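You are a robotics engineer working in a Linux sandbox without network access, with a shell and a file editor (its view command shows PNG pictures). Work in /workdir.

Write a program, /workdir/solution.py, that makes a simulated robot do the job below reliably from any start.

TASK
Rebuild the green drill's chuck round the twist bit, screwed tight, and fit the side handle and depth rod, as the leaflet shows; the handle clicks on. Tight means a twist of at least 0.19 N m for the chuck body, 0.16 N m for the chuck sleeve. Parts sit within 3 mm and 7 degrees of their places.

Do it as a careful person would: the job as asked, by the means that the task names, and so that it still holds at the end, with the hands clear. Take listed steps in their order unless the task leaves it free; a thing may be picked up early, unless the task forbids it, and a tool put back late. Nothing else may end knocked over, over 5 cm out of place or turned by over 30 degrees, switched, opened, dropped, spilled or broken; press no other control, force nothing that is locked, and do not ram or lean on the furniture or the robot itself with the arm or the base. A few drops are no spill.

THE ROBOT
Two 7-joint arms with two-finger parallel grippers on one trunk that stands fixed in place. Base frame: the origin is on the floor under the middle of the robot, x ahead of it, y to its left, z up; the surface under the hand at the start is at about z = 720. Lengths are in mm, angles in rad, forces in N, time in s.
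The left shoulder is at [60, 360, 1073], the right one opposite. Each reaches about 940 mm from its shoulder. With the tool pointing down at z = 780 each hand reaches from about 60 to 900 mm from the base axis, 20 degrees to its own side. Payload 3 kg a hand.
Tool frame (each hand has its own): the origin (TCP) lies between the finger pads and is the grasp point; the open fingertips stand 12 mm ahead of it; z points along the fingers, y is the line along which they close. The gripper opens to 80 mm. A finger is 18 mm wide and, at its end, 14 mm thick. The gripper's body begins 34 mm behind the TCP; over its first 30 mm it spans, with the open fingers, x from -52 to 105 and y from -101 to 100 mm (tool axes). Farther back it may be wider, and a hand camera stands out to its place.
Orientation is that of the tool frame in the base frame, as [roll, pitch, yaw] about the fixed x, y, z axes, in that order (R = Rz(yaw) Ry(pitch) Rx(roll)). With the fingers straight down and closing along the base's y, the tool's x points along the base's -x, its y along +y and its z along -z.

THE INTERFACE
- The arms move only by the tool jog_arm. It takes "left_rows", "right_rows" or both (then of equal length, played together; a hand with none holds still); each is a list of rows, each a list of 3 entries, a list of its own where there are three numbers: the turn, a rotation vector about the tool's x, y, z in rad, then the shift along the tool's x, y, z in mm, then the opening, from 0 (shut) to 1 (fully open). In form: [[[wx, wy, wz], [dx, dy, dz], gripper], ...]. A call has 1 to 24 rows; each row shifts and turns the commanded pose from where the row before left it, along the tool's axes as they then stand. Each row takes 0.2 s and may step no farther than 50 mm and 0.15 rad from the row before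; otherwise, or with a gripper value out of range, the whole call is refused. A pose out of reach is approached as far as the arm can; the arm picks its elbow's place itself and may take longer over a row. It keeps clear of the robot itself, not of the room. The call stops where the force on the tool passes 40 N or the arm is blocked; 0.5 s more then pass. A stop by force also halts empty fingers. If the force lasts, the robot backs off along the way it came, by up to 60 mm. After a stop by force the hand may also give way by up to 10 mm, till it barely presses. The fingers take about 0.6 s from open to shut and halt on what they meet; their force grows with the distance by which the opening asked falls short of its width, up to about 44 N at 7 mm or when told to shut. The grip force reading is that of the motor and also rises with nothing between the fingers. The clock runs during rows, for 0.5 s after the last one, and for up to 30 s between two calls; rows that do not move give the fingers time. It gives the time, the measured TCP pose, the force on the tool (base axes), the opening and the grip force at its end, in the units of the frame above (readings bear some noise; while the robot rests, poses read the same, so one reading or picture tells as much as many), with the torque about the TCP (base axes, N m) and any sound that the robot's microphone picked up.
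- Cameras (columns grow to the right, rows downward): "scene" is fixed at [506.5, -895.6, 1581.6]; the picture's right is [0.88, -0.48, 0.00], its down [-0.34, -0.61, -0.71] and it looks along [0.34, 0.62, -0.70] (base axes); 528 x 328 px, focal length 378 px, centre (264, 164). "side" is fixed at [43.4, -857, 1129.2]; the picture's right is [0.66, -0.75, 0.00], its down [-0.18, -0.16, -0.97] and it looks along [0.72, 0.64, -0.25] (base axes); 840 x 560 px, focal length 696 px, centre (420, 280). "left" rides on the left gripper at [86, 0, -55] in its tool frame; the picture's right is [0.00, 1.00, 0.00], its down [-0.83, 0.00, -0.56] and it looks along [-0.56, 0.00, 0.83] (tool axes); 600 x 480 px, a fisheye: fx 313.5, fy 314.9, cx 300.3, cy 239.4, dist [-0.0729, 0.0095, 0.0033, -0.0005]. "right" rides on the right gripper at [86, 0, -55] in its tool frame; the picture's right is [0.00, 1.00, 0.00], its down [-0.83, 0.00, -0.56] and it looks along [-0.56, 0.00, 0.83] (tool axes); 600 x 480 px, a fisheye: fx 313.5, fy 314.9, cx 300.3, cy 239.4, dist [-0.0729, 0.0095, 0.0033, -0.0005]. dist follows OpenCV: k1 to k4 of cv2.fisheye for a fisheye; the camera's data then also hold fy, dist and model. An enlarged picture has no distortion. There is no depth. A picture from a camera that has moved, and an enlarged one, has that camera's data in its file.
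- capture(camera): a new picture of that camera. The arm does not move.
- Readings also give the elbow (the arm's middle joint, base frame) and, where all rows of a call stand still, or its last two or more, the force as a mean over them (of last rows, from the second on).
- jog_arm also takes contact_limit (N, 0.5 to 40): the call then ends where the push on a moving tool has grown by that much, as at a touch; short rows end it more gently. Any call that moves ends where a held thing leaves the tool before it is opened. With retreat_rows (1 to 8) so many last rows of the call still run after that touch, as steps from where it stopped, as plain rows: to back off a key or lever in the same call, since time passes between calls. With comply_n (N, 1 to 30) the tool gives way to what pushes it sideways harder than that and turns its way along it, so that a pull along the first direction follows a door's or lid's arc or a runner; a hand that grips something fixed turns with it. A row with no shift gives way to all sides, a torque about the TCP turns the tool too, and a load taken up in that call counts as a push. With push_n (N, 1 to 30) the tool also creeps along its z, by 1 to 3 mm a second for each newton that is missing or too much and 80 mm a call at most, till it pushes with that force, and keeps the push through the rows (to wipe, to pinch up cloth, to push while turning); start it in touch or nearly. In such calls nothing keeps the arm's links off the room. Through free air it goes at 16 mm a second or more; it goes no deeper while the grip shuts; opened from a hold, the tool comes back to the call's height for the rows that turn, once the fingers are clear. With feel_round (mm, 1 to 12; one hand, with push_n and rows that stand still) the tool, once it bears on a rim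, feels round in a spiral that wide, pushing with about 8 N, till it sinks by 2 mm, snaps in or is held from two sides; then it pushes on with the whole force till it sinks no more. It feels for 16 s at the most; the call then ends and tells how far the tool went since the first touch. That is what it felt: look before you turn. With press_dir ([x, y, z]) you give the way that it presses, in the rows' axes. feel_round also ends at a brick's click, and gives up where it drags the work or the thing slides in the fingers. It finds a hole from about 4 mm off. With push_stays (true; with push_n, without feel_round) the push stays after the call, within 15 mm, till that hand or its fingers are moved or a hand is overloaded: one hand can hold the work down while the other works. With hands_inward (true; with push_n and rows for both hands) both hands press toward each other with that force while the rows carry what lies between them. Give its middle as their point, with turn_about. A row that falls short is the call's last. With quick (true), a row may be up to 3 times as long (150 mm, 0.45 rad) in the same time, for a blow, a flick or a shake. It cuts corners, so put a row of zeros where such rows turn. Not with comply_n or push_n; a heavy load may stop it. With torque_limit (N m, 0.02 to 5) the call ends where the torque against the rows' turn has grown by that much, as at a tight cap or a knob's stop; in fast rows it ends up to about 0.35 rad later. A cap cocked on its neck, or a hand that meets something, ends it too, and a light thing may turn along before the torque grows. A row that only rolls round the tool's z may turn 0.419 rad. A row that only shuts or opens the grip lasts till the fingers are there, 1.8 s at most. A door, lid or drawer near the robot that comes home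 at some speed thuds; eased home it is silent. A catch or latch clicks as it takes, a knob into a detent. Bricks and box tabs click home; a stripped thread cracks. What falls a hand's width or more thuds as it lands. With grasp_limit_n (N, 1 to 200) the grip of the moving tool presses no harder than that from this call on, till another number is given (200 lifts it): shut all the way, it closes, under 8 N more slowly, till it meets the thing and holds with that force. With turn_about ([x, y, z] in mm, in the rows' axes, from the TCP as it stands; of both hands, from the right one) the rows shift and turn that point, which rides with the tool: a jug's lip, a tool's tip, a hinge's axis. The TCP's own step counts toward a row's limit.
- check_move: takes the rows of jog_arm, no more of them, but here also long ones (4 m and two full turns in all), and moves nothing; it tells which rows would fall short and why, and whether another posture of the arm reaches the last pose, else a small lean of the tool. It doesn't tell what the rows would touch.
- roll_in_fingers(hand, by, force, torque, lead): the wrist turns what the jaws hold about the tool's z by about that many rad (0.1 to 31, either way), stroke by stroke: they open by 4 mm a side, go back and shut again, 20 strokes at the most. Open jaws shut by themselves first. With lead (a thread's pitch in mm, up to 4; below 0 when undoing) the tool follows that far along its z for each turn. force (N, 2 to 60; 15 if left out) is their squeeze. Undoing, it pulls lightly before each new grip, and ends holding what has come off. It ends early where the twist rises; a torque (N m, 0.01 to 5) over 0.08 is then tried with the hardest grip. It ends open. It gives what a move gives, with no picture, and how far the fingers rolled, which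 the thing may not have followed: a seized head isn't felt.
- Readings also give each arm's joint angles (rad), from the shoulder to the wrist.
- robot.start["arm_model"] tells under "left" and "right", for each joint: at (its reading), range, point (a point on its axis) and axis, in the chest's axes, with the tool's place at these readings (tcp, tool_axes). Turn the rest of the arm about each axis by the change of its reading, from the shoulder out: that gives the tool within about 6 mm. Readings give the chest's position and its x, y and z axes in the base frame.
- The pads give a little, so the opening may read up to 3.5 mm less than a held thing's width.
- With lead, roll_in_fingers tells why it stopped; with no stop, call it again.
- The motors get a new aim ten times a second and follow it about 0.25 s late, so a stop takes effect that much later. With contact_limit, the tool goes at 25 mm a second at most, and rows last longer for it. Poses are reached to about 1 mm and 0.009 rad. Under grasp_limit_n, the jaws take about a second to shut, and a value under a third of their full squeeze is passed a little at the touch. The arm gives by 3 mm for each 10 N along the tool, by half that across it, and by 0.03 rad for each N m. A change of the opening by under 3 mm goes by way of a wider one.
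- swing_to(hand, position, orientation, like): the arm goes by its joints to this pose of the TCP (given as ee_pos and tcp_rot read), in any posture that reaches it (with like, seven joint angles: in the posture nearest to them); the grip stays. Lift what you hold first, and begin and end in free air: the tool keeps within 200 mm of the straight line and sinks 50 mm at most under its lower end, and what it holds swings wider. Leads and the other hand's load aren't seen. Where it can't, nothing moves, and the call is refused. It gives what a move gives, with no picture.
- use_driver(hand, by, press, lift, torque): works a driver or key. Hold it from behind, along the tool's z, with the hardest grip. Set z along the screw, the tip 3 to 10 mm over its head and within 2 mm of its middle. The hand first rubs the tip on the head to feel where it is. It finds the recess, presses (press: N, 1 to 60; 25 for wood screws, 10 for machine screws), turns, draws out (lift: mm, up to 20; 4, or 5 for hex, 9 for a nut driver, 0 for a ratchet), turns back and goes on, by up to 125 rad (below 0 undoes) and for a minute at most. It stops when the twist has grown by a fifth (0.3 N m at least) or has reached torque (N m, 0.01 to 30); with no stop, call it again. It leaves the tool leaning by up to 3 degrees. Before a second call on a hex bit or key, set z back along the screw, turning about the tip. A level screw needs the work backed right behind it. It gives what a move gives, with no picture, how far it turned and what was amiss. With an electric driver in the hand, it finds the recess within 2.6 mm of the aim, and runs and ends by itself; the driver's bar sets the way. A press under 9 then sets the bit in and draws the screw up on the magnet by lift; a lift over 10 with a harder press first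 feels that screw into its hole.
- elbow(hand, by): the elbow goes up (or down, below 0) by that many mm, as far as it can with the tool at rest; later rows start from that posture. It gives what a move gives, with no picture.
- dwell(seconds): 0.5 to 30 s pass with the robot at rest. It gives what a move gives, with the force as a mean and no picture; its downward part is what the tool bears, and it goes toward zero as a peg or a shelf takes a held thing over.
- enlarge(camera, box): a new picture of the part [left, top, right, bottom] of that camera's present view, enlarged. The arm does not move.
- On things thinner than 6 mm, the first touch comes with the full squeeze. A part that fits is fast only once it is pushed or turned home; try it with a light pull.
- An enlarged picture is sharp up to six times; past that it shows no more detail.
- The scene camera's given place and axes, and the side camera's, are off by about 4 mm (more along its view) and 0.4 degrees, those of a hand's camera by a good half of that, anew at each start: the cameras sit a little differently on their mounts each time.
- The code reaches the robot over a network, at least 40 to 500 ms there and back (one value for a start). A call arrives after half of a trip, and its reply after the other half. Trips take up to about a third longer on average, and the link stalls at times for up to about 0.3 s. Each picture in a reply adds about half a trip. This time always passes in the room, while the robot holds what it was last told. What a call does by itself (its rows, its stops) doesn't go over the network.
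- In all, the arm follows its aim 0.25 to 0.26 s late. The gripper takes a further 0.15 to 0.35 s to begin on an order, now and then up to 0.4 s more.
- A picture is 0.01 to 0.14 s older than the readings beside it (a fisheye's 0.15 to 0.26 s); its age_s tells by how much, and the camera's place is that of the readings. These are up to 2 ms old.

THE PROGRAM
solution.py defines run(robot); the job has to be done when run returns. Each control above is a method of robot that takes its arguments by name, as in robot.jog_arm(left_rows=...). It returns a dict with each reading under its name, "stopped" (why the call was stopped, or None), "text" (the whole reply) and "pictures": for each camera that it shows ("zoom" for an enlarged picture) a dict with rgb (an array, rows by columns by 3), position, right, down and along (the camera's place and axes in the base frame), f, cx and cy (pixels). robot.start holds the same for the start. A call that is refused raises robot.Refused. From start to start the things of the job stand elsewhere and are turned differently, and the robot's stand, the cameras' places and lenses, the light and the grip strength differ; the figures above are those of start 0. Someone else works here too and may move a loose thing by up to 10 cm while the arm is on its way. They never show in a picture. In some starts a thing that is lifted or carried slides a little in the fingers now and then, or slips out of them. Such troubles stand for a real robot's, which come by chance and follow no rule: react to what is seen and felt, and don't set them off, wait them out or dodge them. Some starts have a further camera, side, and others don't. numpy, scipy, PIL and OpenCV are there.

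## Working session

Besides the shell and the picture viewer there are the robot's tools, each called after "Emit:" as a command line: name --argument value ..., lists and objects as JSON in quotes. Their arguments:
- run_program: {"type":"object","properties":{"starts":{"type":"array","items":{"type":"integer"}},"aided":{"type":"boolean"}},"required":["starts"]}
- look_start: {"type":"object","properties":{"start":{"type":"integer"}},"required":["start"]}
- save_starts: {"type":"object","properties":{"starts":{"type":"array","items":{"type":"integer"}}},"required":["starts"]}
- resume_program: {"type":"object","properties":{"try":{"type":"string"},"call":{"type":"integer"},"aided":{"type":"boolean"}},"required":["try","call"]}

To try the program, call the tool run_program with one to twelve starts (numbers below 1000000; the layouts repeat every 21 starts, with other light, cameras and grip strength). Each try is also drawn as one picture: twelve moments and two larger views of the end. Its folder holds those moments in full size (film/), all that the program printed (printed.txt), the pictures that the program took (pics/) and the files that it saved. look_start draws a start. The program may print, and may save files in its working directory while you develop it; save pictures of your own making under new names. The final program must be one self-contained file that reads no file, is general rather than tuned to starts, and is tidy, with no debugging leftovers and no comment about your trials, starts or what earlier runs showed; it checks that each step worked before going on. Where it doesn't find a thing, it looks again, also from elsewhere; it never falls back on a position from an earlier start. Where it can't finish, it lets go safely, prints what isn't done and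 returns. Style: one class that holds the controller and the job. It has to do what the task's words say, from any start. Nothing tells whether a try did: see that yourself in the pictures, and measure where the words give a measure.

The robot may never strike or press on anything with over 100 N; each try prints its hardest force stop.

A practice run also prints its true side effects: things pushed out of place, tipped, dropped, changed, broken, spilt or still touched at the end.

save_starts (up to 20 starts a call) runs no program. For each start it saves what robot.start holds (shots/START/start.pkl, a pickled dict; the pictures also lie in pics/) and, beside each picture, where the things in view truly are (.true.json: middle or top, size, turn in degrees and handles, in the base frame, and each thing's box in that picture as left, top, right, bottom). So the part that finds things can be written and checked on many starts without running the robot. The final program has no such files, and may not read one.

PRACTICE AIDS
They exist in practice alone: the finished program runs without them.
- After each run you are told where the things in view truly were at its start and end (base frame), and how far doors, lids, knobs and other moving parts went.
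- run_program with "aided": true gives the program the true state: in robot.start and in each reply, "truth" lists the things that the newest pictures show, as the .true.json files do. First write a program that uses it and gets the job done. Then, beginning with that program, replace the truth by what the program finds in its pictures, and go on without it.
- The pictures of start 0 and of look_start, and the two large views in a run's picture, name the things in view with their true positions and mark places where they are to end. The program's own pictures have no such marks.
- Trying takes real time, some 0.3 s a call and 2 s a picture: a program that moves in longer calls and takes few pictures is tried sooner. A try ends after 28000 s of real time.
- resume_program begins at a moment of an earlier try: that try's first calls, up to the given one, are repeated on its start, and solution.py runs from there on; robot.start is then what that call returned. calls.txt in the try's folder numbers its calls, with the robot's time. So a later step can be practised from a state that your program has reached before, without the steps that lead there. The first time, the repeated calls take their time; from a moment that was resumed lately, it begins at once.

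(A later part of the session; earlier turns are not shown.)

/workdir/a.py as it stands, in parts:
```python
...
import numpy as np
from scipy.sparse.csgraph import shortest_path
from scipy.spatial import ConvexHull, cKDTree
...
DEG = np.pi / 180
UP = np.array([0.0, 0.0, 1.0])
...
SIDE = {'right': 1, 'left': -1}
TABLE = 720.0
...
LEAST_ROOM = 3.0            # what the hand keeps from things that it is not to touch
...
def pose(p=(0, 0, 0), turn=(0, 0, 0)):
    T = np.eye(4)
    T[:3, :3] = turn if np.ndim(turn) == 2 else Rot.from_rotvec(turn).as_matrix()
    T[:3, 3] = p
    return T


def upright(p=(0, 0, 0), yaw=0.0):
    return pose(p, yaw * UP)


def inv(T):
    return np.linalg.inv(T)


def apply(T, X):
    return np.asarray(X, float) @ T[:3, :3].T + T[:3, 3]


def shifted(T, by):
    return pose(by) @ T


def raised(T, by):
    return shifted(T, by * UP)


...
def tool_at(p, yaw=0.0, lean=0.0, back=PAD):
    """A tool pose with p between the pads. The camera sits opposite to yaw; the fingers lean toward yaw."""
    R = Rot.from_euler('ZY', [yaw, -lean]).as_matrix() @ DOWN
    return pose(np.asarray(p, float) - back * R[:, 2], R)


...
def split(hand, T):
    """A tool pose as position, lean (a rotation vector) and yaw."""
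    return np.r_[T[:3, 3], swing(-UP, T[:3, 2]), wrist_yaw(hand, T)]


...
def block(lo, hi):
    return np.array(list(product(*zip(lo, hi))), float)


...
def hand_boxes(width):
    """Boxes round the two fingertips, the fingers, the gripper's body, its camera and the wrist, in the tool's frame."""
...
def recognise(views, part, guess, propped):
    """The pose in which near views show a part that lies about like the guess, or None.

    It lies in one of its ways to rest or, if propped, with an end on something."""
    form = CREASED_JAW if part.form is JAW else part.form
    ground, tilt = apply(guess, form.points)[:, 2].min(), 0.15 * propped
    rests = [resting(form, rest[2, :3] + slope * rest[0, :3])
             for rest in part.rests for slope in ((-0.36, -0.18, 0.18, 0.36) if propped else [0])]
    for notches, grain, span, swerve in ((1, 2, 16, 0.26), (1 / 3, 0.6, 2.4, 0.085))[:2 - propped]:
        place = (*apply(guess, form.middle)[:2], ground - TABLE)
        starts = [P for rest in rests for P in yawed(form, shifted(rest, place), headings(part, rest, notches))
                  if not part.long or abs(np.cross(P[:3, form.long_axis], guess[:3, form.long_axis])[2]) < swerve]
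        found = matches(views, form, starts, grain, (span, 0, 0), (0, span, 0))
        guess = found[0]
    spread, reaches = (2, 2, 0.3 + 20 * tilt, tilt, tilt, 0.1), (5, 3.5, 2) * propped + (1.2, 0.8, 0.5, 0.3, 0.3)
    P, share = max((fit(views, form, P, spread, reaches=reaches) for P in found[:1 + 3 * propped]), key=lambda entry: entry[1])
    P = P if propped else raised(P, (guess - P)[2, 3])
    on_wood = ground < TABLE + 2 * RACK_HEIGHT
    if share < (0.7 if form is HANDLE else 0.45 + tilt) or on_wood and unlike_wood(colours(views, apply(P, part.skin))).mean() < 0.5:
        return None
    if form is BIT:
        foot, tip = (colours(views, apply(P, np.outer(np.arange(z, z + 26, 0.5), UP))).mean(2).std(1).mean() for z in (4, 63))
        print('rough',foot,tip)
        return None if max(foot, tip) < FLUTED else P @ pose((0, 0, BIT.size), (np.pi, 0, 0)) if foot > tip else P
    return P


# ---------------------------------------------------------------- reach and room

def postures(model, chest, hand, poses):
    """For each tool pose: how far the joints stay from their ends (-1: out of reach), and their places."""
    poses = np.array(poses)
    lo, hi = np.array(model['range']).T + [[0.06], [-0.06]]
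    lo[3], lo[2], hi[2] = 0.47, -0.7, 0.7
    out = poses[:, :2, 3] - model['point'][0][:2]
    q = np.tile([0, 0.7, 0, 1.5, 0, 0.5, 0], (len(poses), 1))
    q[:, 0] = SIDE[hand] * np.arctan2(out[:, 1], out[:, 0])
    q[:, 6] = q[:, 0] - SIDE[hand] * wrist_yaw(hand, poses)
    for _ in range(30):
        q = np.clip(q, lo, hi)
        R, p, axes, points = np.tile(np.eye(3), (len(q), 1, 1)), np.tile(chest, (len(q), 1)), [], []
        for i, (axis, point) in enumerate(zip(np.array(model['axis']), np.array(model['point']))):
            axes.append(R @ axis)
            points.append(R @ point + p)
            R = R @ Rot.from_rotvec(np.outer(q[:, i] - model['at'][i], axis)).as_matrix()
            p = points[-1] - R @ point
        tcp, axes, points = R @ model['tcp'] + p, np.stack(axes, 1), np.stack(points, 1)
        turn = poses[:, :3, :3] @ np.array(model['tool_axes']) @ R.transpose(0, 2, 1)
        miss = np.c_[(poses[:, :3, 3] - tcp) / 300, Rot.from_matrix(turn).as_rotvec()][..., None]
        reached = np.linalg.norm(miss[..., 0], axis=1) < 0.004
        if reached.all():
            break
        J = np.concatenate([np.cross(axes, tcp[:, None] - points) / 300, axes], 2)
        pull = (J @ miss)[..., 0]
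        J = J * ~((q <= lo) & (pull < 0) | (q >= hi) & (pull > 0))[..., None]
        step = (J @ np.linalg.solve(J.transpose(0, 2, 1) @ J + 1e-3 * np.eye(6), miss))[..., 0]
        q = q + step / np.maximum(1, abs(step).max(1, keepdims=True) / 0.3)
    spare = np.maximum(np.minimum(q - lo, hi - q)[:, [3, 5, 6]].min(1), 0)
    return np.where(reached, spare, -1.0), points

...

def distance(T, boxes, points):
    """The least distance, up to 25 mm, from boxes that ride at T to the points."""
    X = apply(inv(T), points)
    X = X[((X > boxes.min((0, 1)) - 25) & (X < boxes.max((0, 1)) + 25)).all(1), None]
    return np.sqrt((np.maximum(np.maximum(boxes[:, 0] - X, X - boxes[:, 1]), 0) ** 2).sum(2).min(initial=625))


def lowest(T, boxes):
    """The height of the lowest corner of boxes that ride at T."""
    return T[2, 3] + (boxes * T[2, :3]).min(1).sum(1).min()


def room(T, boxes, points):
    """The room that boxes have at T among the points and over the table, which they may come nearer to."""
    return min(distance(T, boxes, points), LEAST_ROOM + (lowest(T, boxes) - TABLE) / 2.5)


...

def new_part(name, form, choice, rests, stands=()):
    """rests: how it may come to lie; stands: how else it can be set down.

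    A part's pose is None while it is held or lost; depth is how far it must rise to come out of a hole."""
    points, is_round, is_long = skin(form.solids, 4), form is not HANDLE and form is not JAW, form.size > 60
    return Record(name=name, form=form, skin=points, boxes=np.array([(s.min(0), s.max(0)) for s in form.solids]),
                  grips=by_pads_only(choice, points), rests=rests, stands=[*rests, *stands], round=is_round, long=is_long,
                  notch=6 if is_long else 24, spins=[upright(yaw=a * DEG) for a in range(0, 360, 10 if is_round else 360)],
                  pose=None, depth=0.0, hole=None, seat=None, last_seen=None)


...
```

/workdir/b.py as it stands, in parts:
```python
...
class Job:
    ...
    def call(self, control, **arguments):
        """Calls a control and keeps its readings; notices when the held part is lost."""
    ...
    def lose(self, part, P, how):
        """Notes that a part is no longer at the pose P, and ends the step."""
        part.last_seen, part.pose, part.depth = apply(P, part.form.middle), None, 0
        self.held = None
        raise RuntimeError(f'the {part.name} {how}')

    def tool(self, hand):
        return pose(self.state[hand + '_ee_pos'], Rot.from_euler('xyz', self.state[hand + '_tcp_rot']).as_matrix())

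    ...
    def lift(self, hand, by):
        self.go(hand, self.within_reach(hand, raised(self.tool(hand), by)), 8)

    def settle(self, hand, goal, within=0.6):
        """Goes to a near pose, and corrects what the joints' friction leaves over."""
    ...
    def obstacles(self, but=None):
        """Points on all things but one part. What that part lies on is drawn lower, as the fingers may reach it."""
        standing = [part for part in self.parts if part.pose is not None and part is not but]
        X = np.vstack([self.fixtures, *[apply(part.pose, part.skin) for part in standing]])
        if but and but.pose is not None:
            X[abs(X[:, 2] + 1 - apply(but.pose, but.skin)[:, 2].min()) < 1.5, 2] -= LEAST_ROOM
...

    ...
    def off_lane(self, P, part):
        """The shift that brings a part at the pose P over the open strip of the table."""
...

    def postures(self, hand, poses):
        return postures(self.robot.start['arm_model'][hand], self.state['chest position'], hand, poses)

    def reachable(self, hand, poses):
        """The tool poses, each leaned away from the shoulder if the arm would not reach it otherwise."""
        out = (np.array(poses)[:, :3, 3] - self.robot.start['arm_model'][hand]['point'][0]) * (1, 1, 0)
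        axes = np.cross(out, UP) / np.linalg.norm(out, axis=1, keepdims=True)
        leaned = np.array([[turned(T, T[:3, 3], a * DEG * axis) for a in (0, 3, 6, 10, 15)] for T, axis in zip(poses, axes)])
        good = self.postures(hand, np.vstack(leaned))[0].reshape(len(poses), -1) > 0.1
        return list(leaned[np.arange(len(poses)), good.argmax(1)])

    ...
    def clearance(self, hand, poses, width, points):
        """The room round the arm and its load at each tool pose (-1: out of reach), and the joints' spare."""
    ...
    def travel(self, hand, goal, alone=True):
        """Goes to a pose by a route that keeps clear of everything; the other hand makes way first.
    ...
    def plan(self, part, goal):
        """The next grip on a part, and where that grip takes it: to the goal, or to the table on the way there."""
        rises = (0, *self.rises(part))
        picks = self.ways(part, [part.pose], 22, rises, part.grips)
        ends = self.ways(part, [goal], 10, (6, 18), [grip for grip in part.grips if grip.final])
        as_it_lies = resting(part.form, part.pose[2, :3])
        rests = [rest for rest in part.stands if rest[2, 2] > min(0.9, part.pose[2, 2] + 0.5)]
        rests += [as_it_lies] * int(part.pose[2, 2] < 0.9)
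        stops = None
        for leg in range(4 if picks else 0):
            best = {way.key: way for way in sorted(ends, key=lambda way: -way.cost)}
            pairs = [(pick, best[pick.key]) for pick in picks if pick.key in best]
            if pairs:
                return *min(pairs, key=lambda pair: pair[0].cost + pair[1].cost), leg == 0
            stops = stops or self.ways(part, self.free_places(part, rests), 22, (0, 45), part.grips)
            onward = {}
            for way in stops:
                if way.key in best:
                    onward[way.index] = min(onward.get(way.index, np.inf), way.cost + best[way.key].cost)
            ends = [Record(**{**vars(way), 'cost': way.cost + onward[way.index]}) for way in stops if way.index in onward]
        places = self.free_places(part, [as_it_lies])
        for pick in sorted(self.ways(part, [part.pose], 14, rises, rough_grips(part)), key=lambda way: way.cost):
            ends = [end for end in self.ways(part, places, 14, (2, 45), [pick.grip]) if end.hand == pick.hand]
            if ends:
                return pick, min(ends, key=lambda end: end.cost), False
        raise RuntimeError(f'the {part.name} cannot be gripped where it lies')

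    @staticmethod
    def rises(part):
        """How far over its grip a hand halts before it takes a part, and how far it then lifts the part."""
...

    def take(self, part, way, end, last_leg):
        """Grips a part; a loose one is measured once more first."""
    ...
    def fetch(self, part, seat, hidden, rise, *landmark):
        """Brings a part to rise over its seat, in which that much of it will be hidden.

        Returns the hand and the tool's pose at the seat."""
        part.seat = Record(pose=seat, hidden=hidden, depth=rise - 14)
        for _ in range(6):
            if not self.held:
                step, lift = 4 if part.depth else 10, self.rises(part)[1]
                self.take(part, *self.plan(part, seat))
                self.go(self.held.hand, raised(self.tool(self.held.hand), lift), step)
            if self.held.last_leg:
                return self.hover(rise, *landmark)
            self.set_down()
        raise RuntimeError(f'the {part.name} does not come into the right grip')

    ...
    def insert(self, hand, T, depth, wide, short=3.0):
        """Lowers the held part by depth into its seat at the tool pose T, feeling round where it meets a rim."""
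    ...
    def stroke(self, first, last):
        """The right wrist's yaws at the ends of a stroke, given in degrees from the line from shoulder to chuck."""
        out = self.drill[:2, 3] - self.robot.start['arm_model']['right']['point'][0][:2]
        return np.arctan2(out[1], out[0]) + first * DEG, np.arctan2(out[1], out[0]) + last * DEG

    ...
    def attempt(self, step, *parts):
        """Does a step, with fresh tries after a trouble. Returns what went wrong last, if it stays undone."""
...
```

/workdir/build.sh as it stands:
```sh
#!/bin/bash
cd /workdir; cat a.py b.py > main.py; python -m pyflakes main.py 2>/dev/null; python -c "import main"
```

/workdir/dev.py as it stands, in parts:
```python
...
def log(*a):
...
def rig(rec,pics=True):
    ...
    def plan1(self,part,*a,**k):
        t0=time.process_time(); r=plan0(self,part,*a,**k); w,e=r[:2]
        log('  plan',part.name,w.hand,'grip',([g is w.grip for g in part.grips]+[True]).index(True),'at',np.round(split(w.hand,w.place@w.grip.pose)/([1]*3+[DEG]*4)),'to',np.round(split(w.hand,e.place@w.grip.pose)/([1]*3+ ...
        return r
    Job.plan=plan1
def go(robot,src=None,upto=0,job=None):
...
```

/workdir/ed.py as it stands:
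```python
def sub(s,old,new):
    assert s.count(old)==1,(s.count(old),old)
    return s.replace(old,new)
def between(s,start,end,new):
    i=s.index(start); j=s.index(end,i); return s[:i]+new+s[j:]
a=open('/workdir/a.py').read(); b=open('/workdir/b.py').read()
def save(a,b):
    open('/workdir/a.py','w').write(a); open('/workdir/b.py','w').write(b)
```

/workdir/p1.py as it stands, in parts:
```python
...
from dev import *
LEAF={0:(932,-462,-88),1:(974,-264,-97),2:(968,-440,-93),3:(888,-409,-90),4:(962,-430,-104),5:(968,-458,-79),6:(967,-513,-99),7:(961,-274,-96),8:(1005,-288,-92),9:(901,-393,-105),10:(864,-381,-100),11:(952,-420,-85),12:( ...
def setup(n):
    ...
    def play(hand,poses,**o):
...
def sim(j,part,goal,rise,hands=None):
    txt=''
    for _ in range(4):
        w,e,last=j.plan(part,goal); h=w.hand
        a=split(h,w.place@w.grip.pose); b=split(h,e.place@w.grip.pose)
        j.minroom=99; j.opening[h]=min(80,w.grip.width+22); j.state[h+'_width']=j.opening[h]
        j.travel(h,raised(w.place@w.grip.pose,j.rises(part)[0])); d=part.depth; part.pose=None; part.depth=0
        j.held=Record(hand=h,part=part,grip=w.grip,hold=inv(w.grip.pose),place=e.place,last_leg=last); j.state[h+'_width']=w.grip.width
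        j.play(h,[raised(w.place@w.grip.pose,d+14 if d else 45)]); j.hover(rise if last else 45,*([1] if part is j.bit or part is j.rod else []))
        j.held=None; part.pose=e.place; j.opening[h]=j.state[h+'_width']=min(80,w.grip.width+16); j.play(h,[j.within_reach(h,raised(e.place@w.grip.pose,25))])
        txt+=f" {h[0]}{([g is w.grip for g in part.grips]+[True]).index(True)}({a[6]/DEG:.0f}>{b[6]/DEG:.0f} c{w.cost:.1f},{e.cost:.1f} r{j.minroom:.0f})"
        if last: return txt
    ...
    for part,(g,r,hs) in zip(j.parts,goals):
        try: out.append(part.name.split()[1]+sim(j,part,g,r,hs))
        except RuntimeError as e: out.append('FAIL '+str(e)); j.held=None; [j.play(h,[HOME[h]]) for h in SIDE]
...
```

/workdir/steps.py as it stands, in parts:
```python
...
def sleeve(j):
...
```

View /workdir/shots/4/pics/000_side.png

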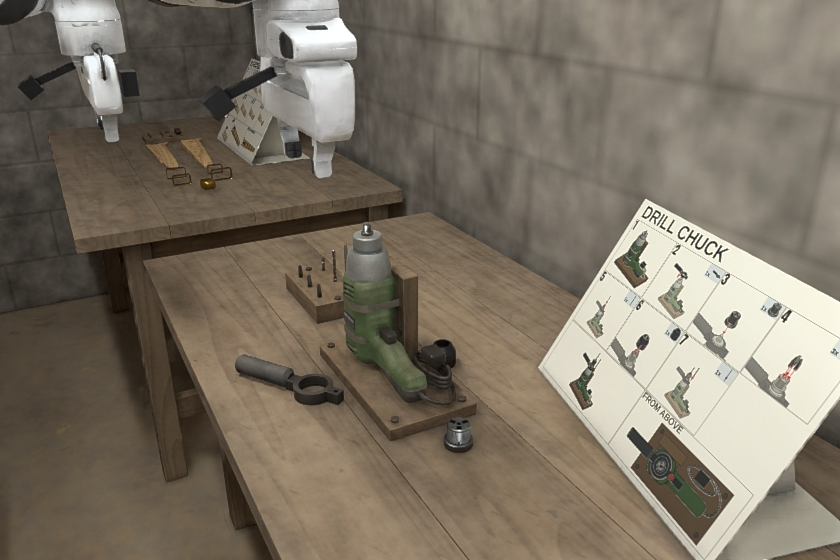

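```bash
cd /workdir && cat > /tmp/e.py <<'EOF'
import sys; sys.path.insert(0,'/workdir')
from ed import *
a=sub(a,"from scipy.sparse.csgraph","from scipy.optimize import differential_evolution\nfrom scipy.sparse.csgraph")
a=between(a,"def distance(T, boxes, points):","def lowest(",'''def distance(T, boxes, points):
    """The least distance, up to 25 mm, from boxes that ride at T to the points; below 0 if one is inside."""
    X = apply(inv(T), points)
    X = X[((X > boxes.min((0, 1)) - 25) & (X < boxes.max((0, 1)) + 25)).all(1), None]
    beyond = np.maximum(boxes[:, 0] - X, X - boxes[:, 1])
    return np.sqrt((np.maximum(beyond, 0) ** 2).sum(2).min(initial=625)) or beyond.max(2).min()


''')
a=sub(a,"    return min(distance(T, boxes, points), LEAST_ROOM + (lowest(T, boxes) - TABLE) / 2.5)","    return min(max(0, distance(T, boxes, points)), LEAST_ROOM + (lowest(T, boxes) - TABLE) / 2.5)")
a=sub(a,"def new_part(name",'''def tip_on(top, x):
    """A pose of the open hand with one fingertip on one of the points top. x: that place, lean and yaw."""
    T = pose(turn=(*x[2:4], 0)) @ tool_at((0, 0, 0), x[4])
    tip = apply(T, block(*hand_boxes(80)[int(x[5])]))
    tip = tip[np.argsort(tip[:, 2])[:2]]
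    return shifted(T, top[np.linalg.norm(top[:, :2] - x[:2], axis=1).argmin()] - (*tip.mean(0)[:2], tip[0, 2]))


def new_part(name''')
b=sub(b,'''"""The next grip on a part, and where that grip takes it: to the goal, or to the table on the way there."""''',
'''"""The next grip on a part, if there is one, and where it leads: to the goal, or to the table on the way there."""''')
b=sub(b,"""        raise RuntimeError(f'the {part.name} cannot be gripped where it lies')
""",'''        return None

    def way_out(self, part):
        """The level shift that brings a part to a more open place without meeting anything."""
        points, X = self.obstacles(part), apply(part.pose, part.skin)[::3, :2]
        tree, least, found = cKDTree(points[:, :2]), min(2, distance(part.pose, part.boxes, points)) - 1.5, {}
        for yaw in np.arange(0, 360, 10) * DEG:
            for shift in np.outer(np.arange(0, 201, 10), upright(yaw=yaw)[:3, 0]):
                P = shifted(part.pose, shift)
                if distance(P, part.boxes, points) < least:
                    break
                free = min(tree.query(X + shift[:2])[0].min(), 70)
                found[free - 0.3 * np.linalg.norm(self.off_lane(P, part)) - 0.05 * np.linalg.norm(shift)] = shift
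        return found[max(found)]

    def fingertip_on(self, part, shift):
        """The hand and the tool's pose with which a fingertip has most room to draw a part by the shift."""
        X, points, boxes = apply(part.pose, part.skin), self.obstacles(part), hand_boxes(80)
        top = X[X[:, 2] > X[:, 2].max() - 1]
        points = points[np.linalg.norm(points - top.mean(0) - shift / 2, axis=1) < 340]

        def cost(hand, choice):
            ways = [[shifted(tip_on(top, x), share * shift) for share in (0, 0.3, 1)] for x in choice.T]
            spare = self.postures(hand, np.vstack(ways))[0].reshape(-1, 3).min(1)
            free = [min(min(distance(T, boxes, points), lowest(T, boxes[2:]) - TABLE) for T in way) if slack > 0 else -99
                    for way, slack in zip(ways, spare)]
            return -np.minimum(np.minimum(free, 60 * spare), 10) + 3 * np.hypot(*choice[2:4])

        bounds = [*zip(top.min(0)[:2] - 1, top.max(0)[:2] + 1), (-0.5, 0.5), (-0.5, 0.5), (-3.5, 3.5), (0, 1.99)]
        found = {hand: differential_evolution(partial(cost, hand), bounds, maxiter=40, seed=self.chance, polish=False,
                                              vectorized=True, updating='deferred') for hand in SIDE}
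        hand = min(found, key=lambda hand: found[hand].fun)
        return hand, tip_on(top, found[hand].x)

    def drag(self, part):
        """Draws a part that cannot be gripped into the open, with one fingertip pressed on its top."""
        shift = self.way_out(part)
        hand, T = self.fingertip_on(part, shift)
        if part.depth or not shift.any() or self.clearance(hand, [T], 80, self.obstacles(part))[0][0] < 1:
            raise RuntimeError(f'the {part.name} cannot be reached where it lies')
        self.opening[hand] = 80.0
        self.travel(hand, raised(T, 25))
        self.settle(hand, raised(T, 10))
        touched = self.go(hand, raised(T, -8), 1.5, contact_limit=2)
        if touched:
            self.go(hand, shifted(self.tool(hand), shift), 6, push_n=4, press_dir=(-T[2, :3]).tolist())
        self.lift(hand, 25)
        self.lose(part, shifted(part.pose, shift * bool(touched)), 'had to be drawn into the open')
''')
b=sub(b,"""                step, lift = 4 if part.depth else 10, self.rises(part)[1]
                self.take(part, *self.plan(part, seat))
""","""                step, lift, plan = 4 if part.depth else 10, self.rises(part)[1], self.plan(part, seat)
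                if plan is None:
                    self.drag(part)
                self.take(part, *plan)
""")
save(a,b)
s=open('/workdir/dev.py').read()
s=sub(s,"r=plan0(self,part,*a,**k); w,e=r[:2]","r=plan0(self,part,*a,**k)\n        if r is None: log('  plan none',part.name); return r\n        w,e=r[:2]")
open('/workdir/dev.py','w').write(s)
s=open('/workdir/p1.py').read()
s=sub(s,"w,e,last=j.plan(part,goal); h=w.hand","""r=j.plan(part,goal)
        if r is None:
            t0=time.time(); sh=j.way_out(part); t1=time.time(); h,T=j.fingertip_on(part,sh); free,sp=j.clearance(h,[shifted(T,k*sh) for k in (0,.15,.3,.6,1)],80,j.obstacles(part))
            txt+=f" DRAG {h} {sh.round()} {np.round(split(h,T)/([1]*3+[DEG]*4))} free{free} spare{sp} {t1-t0:.0f}s {time.time()-t1:.0f}s"
            if free[0]<1 or not sh.any(): raise RuntimeError(txt)
            j.opening[h]=j.state[h+'_width']=80; j.travel(h,raised(T,25)); j.play(h,[raised(shifted(T,sh),25)]); part.pose=shifted(part.pose,sh); continue
        w,e,last=r; h=w.hand""")
s=sub(s,"for _ in range(4):","for _ in range(6):"); s=sub(s,"20:(960,-300,-92)","20:(964,-232,-100)")
open('/workdir/p1.py','w').write(s)
EOF
python /tmp/e.py && ./build.sh && python -c "import scipy; print(scipy.__version__)"; export OMP_NUM_THREADS=1 OPENBLAS_NUM_THREADS=1 && (timeout 560 python p1.py 4 > tmp/p1a.txt 2>&1 & timeout 560 python p1.py 20 > tmp/p1b.txt 2>&1; wait); cat tmp/p1a.txt tmp/p1b.txt
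```

```text
1.16.1
4 130s rows667 handle l16(-56>-120 c0.6,1.9 r14) r1(40>70 c0.7,0.5 r13) | body r0(60>-2 c0.4,0.2 r11) | jaw l0(-90>0 c0.6,1.7 r11) r4(-0>68 c0.4,0.9 r11) | jaw l12(0>-90 c0.6,1.7 r10) r8(-0>8 c0.4,0.7 r11) | jaw l12(0>-90 c0.6,1.9 r7) r7(-0>128 c0.4,0.9 r11) | bit l0(-60>-2 c0.4,0.4 r8) | FAIL  DRAG left [66. 24.  0.] [ 934. -147.  769.    1.   -1.    0.   54.] free[-1. -1. -1. -1. -1.] spare[-1. -1. -1. -1. -1.] 1s 2s | rod l3(-60>10 c0.4,0.8 r6)
20 193s rows673 handle DRAG left [-200.    0.    0.] [720.  60. 762.  -0.   0.   0. -95.] free[12.66 14.94 14.94 14.94 14.94] spare[0.91 1.07 1.16 1.04 0.79] 1s 75s r1(173>70 c0.9,0.5 r13) | body r0(-0>-0 c0.8,0.4 r11) | jaw l5(-90>-20 c0.7,1.1 r10) | jaw l12(0>-90 c0.6,2.0 r10) l8(0>-80 c0.4,1.0 r11) | jaw l12(0>-90 c0.6,1.8 r7) r8(-0>40 c0.4,0.8 r11) | bit l0(-60>0 c0.4,0.4 r8) | sleeve r0(-20>-80 c1.1,0.8 r10) | rod l3(-60>20 c0.4,0.5 r8)
```

```bash
cd /workdir && cat > /tmp/e.py <<'EOF'
import sys; sys.path.insert(0,'/workdir')
from ed import *
b=between(b,"    def way_out(self, part):","    def drag(self, part):",'''    def way_out(self, hand, part):
        """The level shift that brings a part, without meeting anything, to a more open place within easier reach."""
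        points, X = self.obstacles(part), apply(part.pose, part.skin)[::3, :2]
        tree, least, found = cKDTree(points[:, :2]), min(2, distance(part.pose, part.boxes, points)) - 1.5, {}
        for yaw in np.arange(0, 360, 10) * DEG:
            for length in range(0, 201, 10):
                shift = length * upright(yaw=yaw)[:3, 0]
                P = shifted(part.pose, shift)
                if distance(P, part.boxes, points) < least:
                    break
                free = min(tree.query(X + shift[:2])[0].min(), 70)
                far = max(np.linalg.norm(X.mean(0) + (shift - self.shoulder(hand))[:2]), 760)
                found[free - far - 0.3 * np.linalg.norm(self.off_lane(P, part)) - 0.05 * length] = shift
        return found[max(found)]

    def fingertip_on(self, hand, part, shift):
        """The tool's pose in which a fingertip has most room to draw a part by the shift."""
        X, points, boxes = apply(part.pose, part.skin), self.obstacles(part), hand_boxes(80)
        top = X[X[:, 2] > X[:, 2].max() - 1]
        points = points[np.linalg.norm(points - top.mean(0) - shift / 2, axis=1) < 340]

        def cost(choice):
            ways = [[shifted(tip_on(top, x), share * shift) for share in (0, 0.3, 1)] for x in choice.T]
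            spare = self.postures(hand, np.vstack(ways))[0].reshape(-1, 3).min(1)
            free = [min(min(distance(T, boxes, points), lowest(T, boxes[2:]) - TABLE) for T in way) if slack > 0 else -99
                    for way, slack in zip(ways, spare)]
            return 3 * np.hypot(*choice[2:4]) - np.minimum(np.minimum(free, 60 * spare), 10)

        bounds = [*zip(top.min(0)[:2] - 1, top.max(0)[:2] + 1), (-0.5, 0.5), (-0.5, 0.5), (-3.5, 3.5), (0, 1.99)]
        best = differential_evolution(cost, bounds, maxiter=50, seed=self.chance, polish=False, vectorized=True,
                                      updating='deferred', callback=lambda x, convergence: cost(x[:, None])[0] < -9)
        return tip_on(top, best.x)

''')
b=sub(b,"""        shift = self.way_out(part)
        hand, T = self.fingertip_on(part, shift)
""","""        hand = 'right' if part.pose[1, 3] < 0 else 'left'
        shift = self.way_out(hand, part)
        T = self.fingertip_on(hand, part, shift)
""")
b=sub(b,"""    def postures(self, hand, poses):""","""    def shoulder(self, hand):
        return np.array(self.robot.start['arm_model'][hand]['point'][0])

    def postures(self, hand, poses):""")
b=sub(b,"self.robot.start['arm_model'][hand]['point'][0]) * (1, 1, 0)","self.shoulder(hand)) * (1, 1, 0)")
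b=sub(b,"self.robot.start['arm_model']['right']['point'][0][:2]","self.shoulder('right')[:2]")
save(a,b)
s=open('/workdir/p1.py').read()
s=sub(s,"sh=j.way_out(part); t1=time.time(); h,T=j.fingertip_on(part,sh)","h='right' if part.pose[1,3]<0 else 'left'; sh=j.way_out(h,part); t1=time.time(); T=j.fingertip_on(h,part,sh)")
s=sub(s,"""        try: out.append""","""        try:
            if not os.environ.get('ONLY') or os.environ['ONLY'] in part.name: out.append""")
open('/workdir/p1.py','w').write(s)
EOF
python /tmp/e.py && ./build.sh; export OMP_NUM_THREADS=1 OPENBLAS_NUM_THREADS=1 && (ONLY=sleeve timeout 560 python p1.py 4 > tmp/p1a.txt 2>&1 & ONLY=handle timeout 560 python p1.py 20 > tmp/p1b.txt 2>&1; wait); cat tmp/p1a.txt tmp/p1b.txt
```

```text
4 106s rows143 sleeve DRAG right [  -0. -200.    0.] [ 886. -187.  767.    2.  -15.    0.  169.] free[ 7.39 10.4  12.42 14.51 14.51] spare[0.17 0.29 0.36 0.44 0.45] 1s 76s r0(-110>-82 c1.8,0.8 r10)
20 23s rows121 handle DRAG left [-200.    0.    0.] [ 725.   86.  763.    3.   -0.    0. -105.] free[14.9 14.9 14.9 14.9 14.9] spare[0.94 1.1  1.16 1.04 0.77] 1s 3s r1(173>70 c0.9,0.5 r13)
```

```bash
cd /workdir && cat > /tmp/e.py <<'EOF'
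import sys; sys.path.insert(0,'/workdir')
from ed import *
b=between(b,"            return 3 * np.hypot(*choice[2:4])","    def drag(self, part):",'''            slack, off = np.minimum(free, 60 * spare), np.linalg.norm(choice[:2].T - top[:, :2].mean(0), axis=1)
            return 0.2 * off + np.hypot(*choice[2:4]) - np.minimum(slack, 3) - 0.2 * np.minimum(slack, 10)

        bounds = [*zip(top.min(0)[:2] - 1, top.max(0)[:2] + 1), (-0.5, 0.5), (-0.5, 0.5), (-3.5, 3.5), (0, 1.99)]
        best = differential_evolution(cost, bounds, maxiter=50, seed=self.chance, polish=False, vectorized=True,
                                      updating='deferred', callback=lambda x, convergence: cost(x[:, None])[0] < -4)
        return tip_on(top, best.x)

''')
save(a,b)
EOF
python /tmp/e.py && ./build.sh; cat > e3.py <<'EOF'
# dev: drag test
from dev import *
import dev
class Dr(Job):
    def locate(s,part):
        s.call('capture',camera='scene'); nm=part.name.split()[1]
        dev.log('TRUTH',part.name,[(t['centre'],t['yaw'],t['tilt']) for t in getattr(s.robot,'last_truth',[]) if nm in t['name']])
        super().locate(part)
    def lift(s,hand,by):
        s.call('capture',camera=hand); super().lift(hand,by)
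    def run(s):
        if s.attempt(s.survey): return
        if s.sleeve.pose[0,3]>860:
            def step(p):
                s.fetch(p,upright(s.drill[:3,3]+20*UP),0,104)
            s.attempt(step,s.sleeve)
        else: s.attempt(s.fit_handle,s.handle)
EOF
cat > solution.py <<'EOF'
import sys; sys.path.insert(0,'/workdir')
import dev, e3
def run(robot):
    dev.go(robot,job=e3.Dr)
EOF
export OMP_NUM_THREADS=1 OPENBLAS_NUM_THREADS=1 && (ONLY=sleeve timeout 560 python p1.py 4 > tmp/p1a.txt 2>&1 & ONLY=handle timeout 560 python p1.py 20 > tmp/p1b.txt 2>&1; wait); cat tmp/p1a.txt tmp/p1b.txt
```

```text
4 112s rows142 sleeve DRAG right [  -0. -200.    0.] [ 881. -176.  766.    4.  -13.    0.  170.] free[ 3.65  5.87 11.03 13.64 13.64] spare[0.11 0.27 0.35 0.44 0.46] 1s 87s r0(-110>-82 c1.8,0.8 r10)
20 27s rows127 handle DRAG left [-200.    0.    0.] [ 736.   82.  753.   -0.  -15.    0. -112.] free[5.96 5.96 5.96 5.96 5.96] spare[0.92 0.85 0.79 0.68 0.55] 1s 10s r1(173>70 c0.9,0.5 r13)
```

Emit:
run_program --starts '[4,20]' --aided true

```text
start 4: the program ran to its end; ended at 387 s after 120 calls; force stops 0; side effects: none; picture: runs/021_start4/film.png
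truly, at the start (base frame, mm): chuck jaw middle [775.0, 231.0, 761.0], turned -90.0 degrees; chuck jaw middle [775.0, 181.0, 761.0], turned -90.0 degrees; chuck jaw middle [775.0, 131.0, 761.0], turned -90.0 degrees; lacing twist bit middle [825.0, 180.0, 772.0], turned -90.0 degrees; depth rod middle [825.0, 120.0, 787.0], turned -90.0 degrees; side handle middle [647.0, -76.0, 735.0], turned -56.0 degrees; chuck body middle [797.0, -316.0, 736.0], turned 0.0 degrees; chuck sleeve middle [882.0, -126.0, 738.0], turned 10.0 degrees
truly, at the end (base frame, mm): chuck jaw middle [775.0, 231.0, 761.0], turned -90.0 degrees; chuck jaw middle [775.0, 181.0, 761.0], turned -90.0 degrees; chuck jaw middle [775.0, 131.0, 761.0], turned -90.0 degrees; lacing twist bit middle [825.0, 180.0, 772.0], turned -90.0 degrees; depth rod middle [825.0, 120.0, 787.0], turned -90.0 degrees; side handle middle [647.0, -76.0, 735.0], turned -56.0 degrees; chuck body middle [797.0, -316.0, 736.0], turned 0.0 degrees; chuck sleeve middle [882.0, -126.0, 738.0], turned 10.0 degrees; drill leaflet middle [1049.0, -441.0, 853.0], turned -103.0 degrees
#39 t=96.7 Trouble: the chuck sleeve had to be drawn into the open.
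#65 t=180.1 Trouble: the chuck sleeve had to be drawn into the open.
#93 t=271.9 Trouble: the chuck sleeve had to be drawn into the open.
#108 t=0 Trouble: the chuck sleeve cannot be reached where it lies.
#120 t=386.8 Trouble: the chuck sleeve had to be drawn into the open.

start 20: the program ran to its end; ended at 245 s after 108 calls; force stops 0; side effects: none; picture: runs/021_start20/film.png
truly, at the start (base frame, mm): chuck jaw middle [775.0, 281.0, 761.0], turned -90.0 degrees; chuck jaw middle [775.0, 231.0, 761.0], turned -90.0 degrees; chuck jaw middle [775.0, 181.0, 761.0], turned -90.0 degrees; lacing twist bit middle [825.0, 230.0, 772.0], turned -90.0 degrees; depth rod middle [825.0, 170.0, 787.0], turned -90.0 degrees; side handle middle [822.0, 76.0, 735.0], turned 13.0 degrees; chuck body middle [700.0, -173.0, 736.0], turned -74.0 degrees; chuck sleeve middle [591.0, -185.0, 738.0], turned -120.0 degrees
truly, at the end (base frame, mm): chuck jaw middle [775.0, 281.0, 761.0], turned -90.0 degrees; chuck jaw middle [775.0, 231.0, 761.0], turned -90.0 degrees; chuck jaw middle [775.0, 181.0, 761.0], turned -90.0 degrees; lacing twist bit middle [825.0, 230.0, 772.0], turned -90.0 degrees; depth rod middle [825.0, 170.0, 787.0], turned -90.0 degrees; side handle middle [780.0, 15.0, 933.0], turned -90.0 degrees; chuck body middle [700.0, -173.0, 736.0], turned -74.0 degrees; chuck sleeve middle [591.0, -185.0, 738.0], turned -120.0 degrees; spare burr middle [825.0, 290.0, 756.0], turned -90.0 degrees; drill leaflet middle [1061.0, -258.0, 853.0], turned -102.0 degrees
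#43 t=89.9 Trouble: the side handle had to be drawn into the open.
#67 t=149.1 Trouble: the side handle slipped out of the fingers.
```

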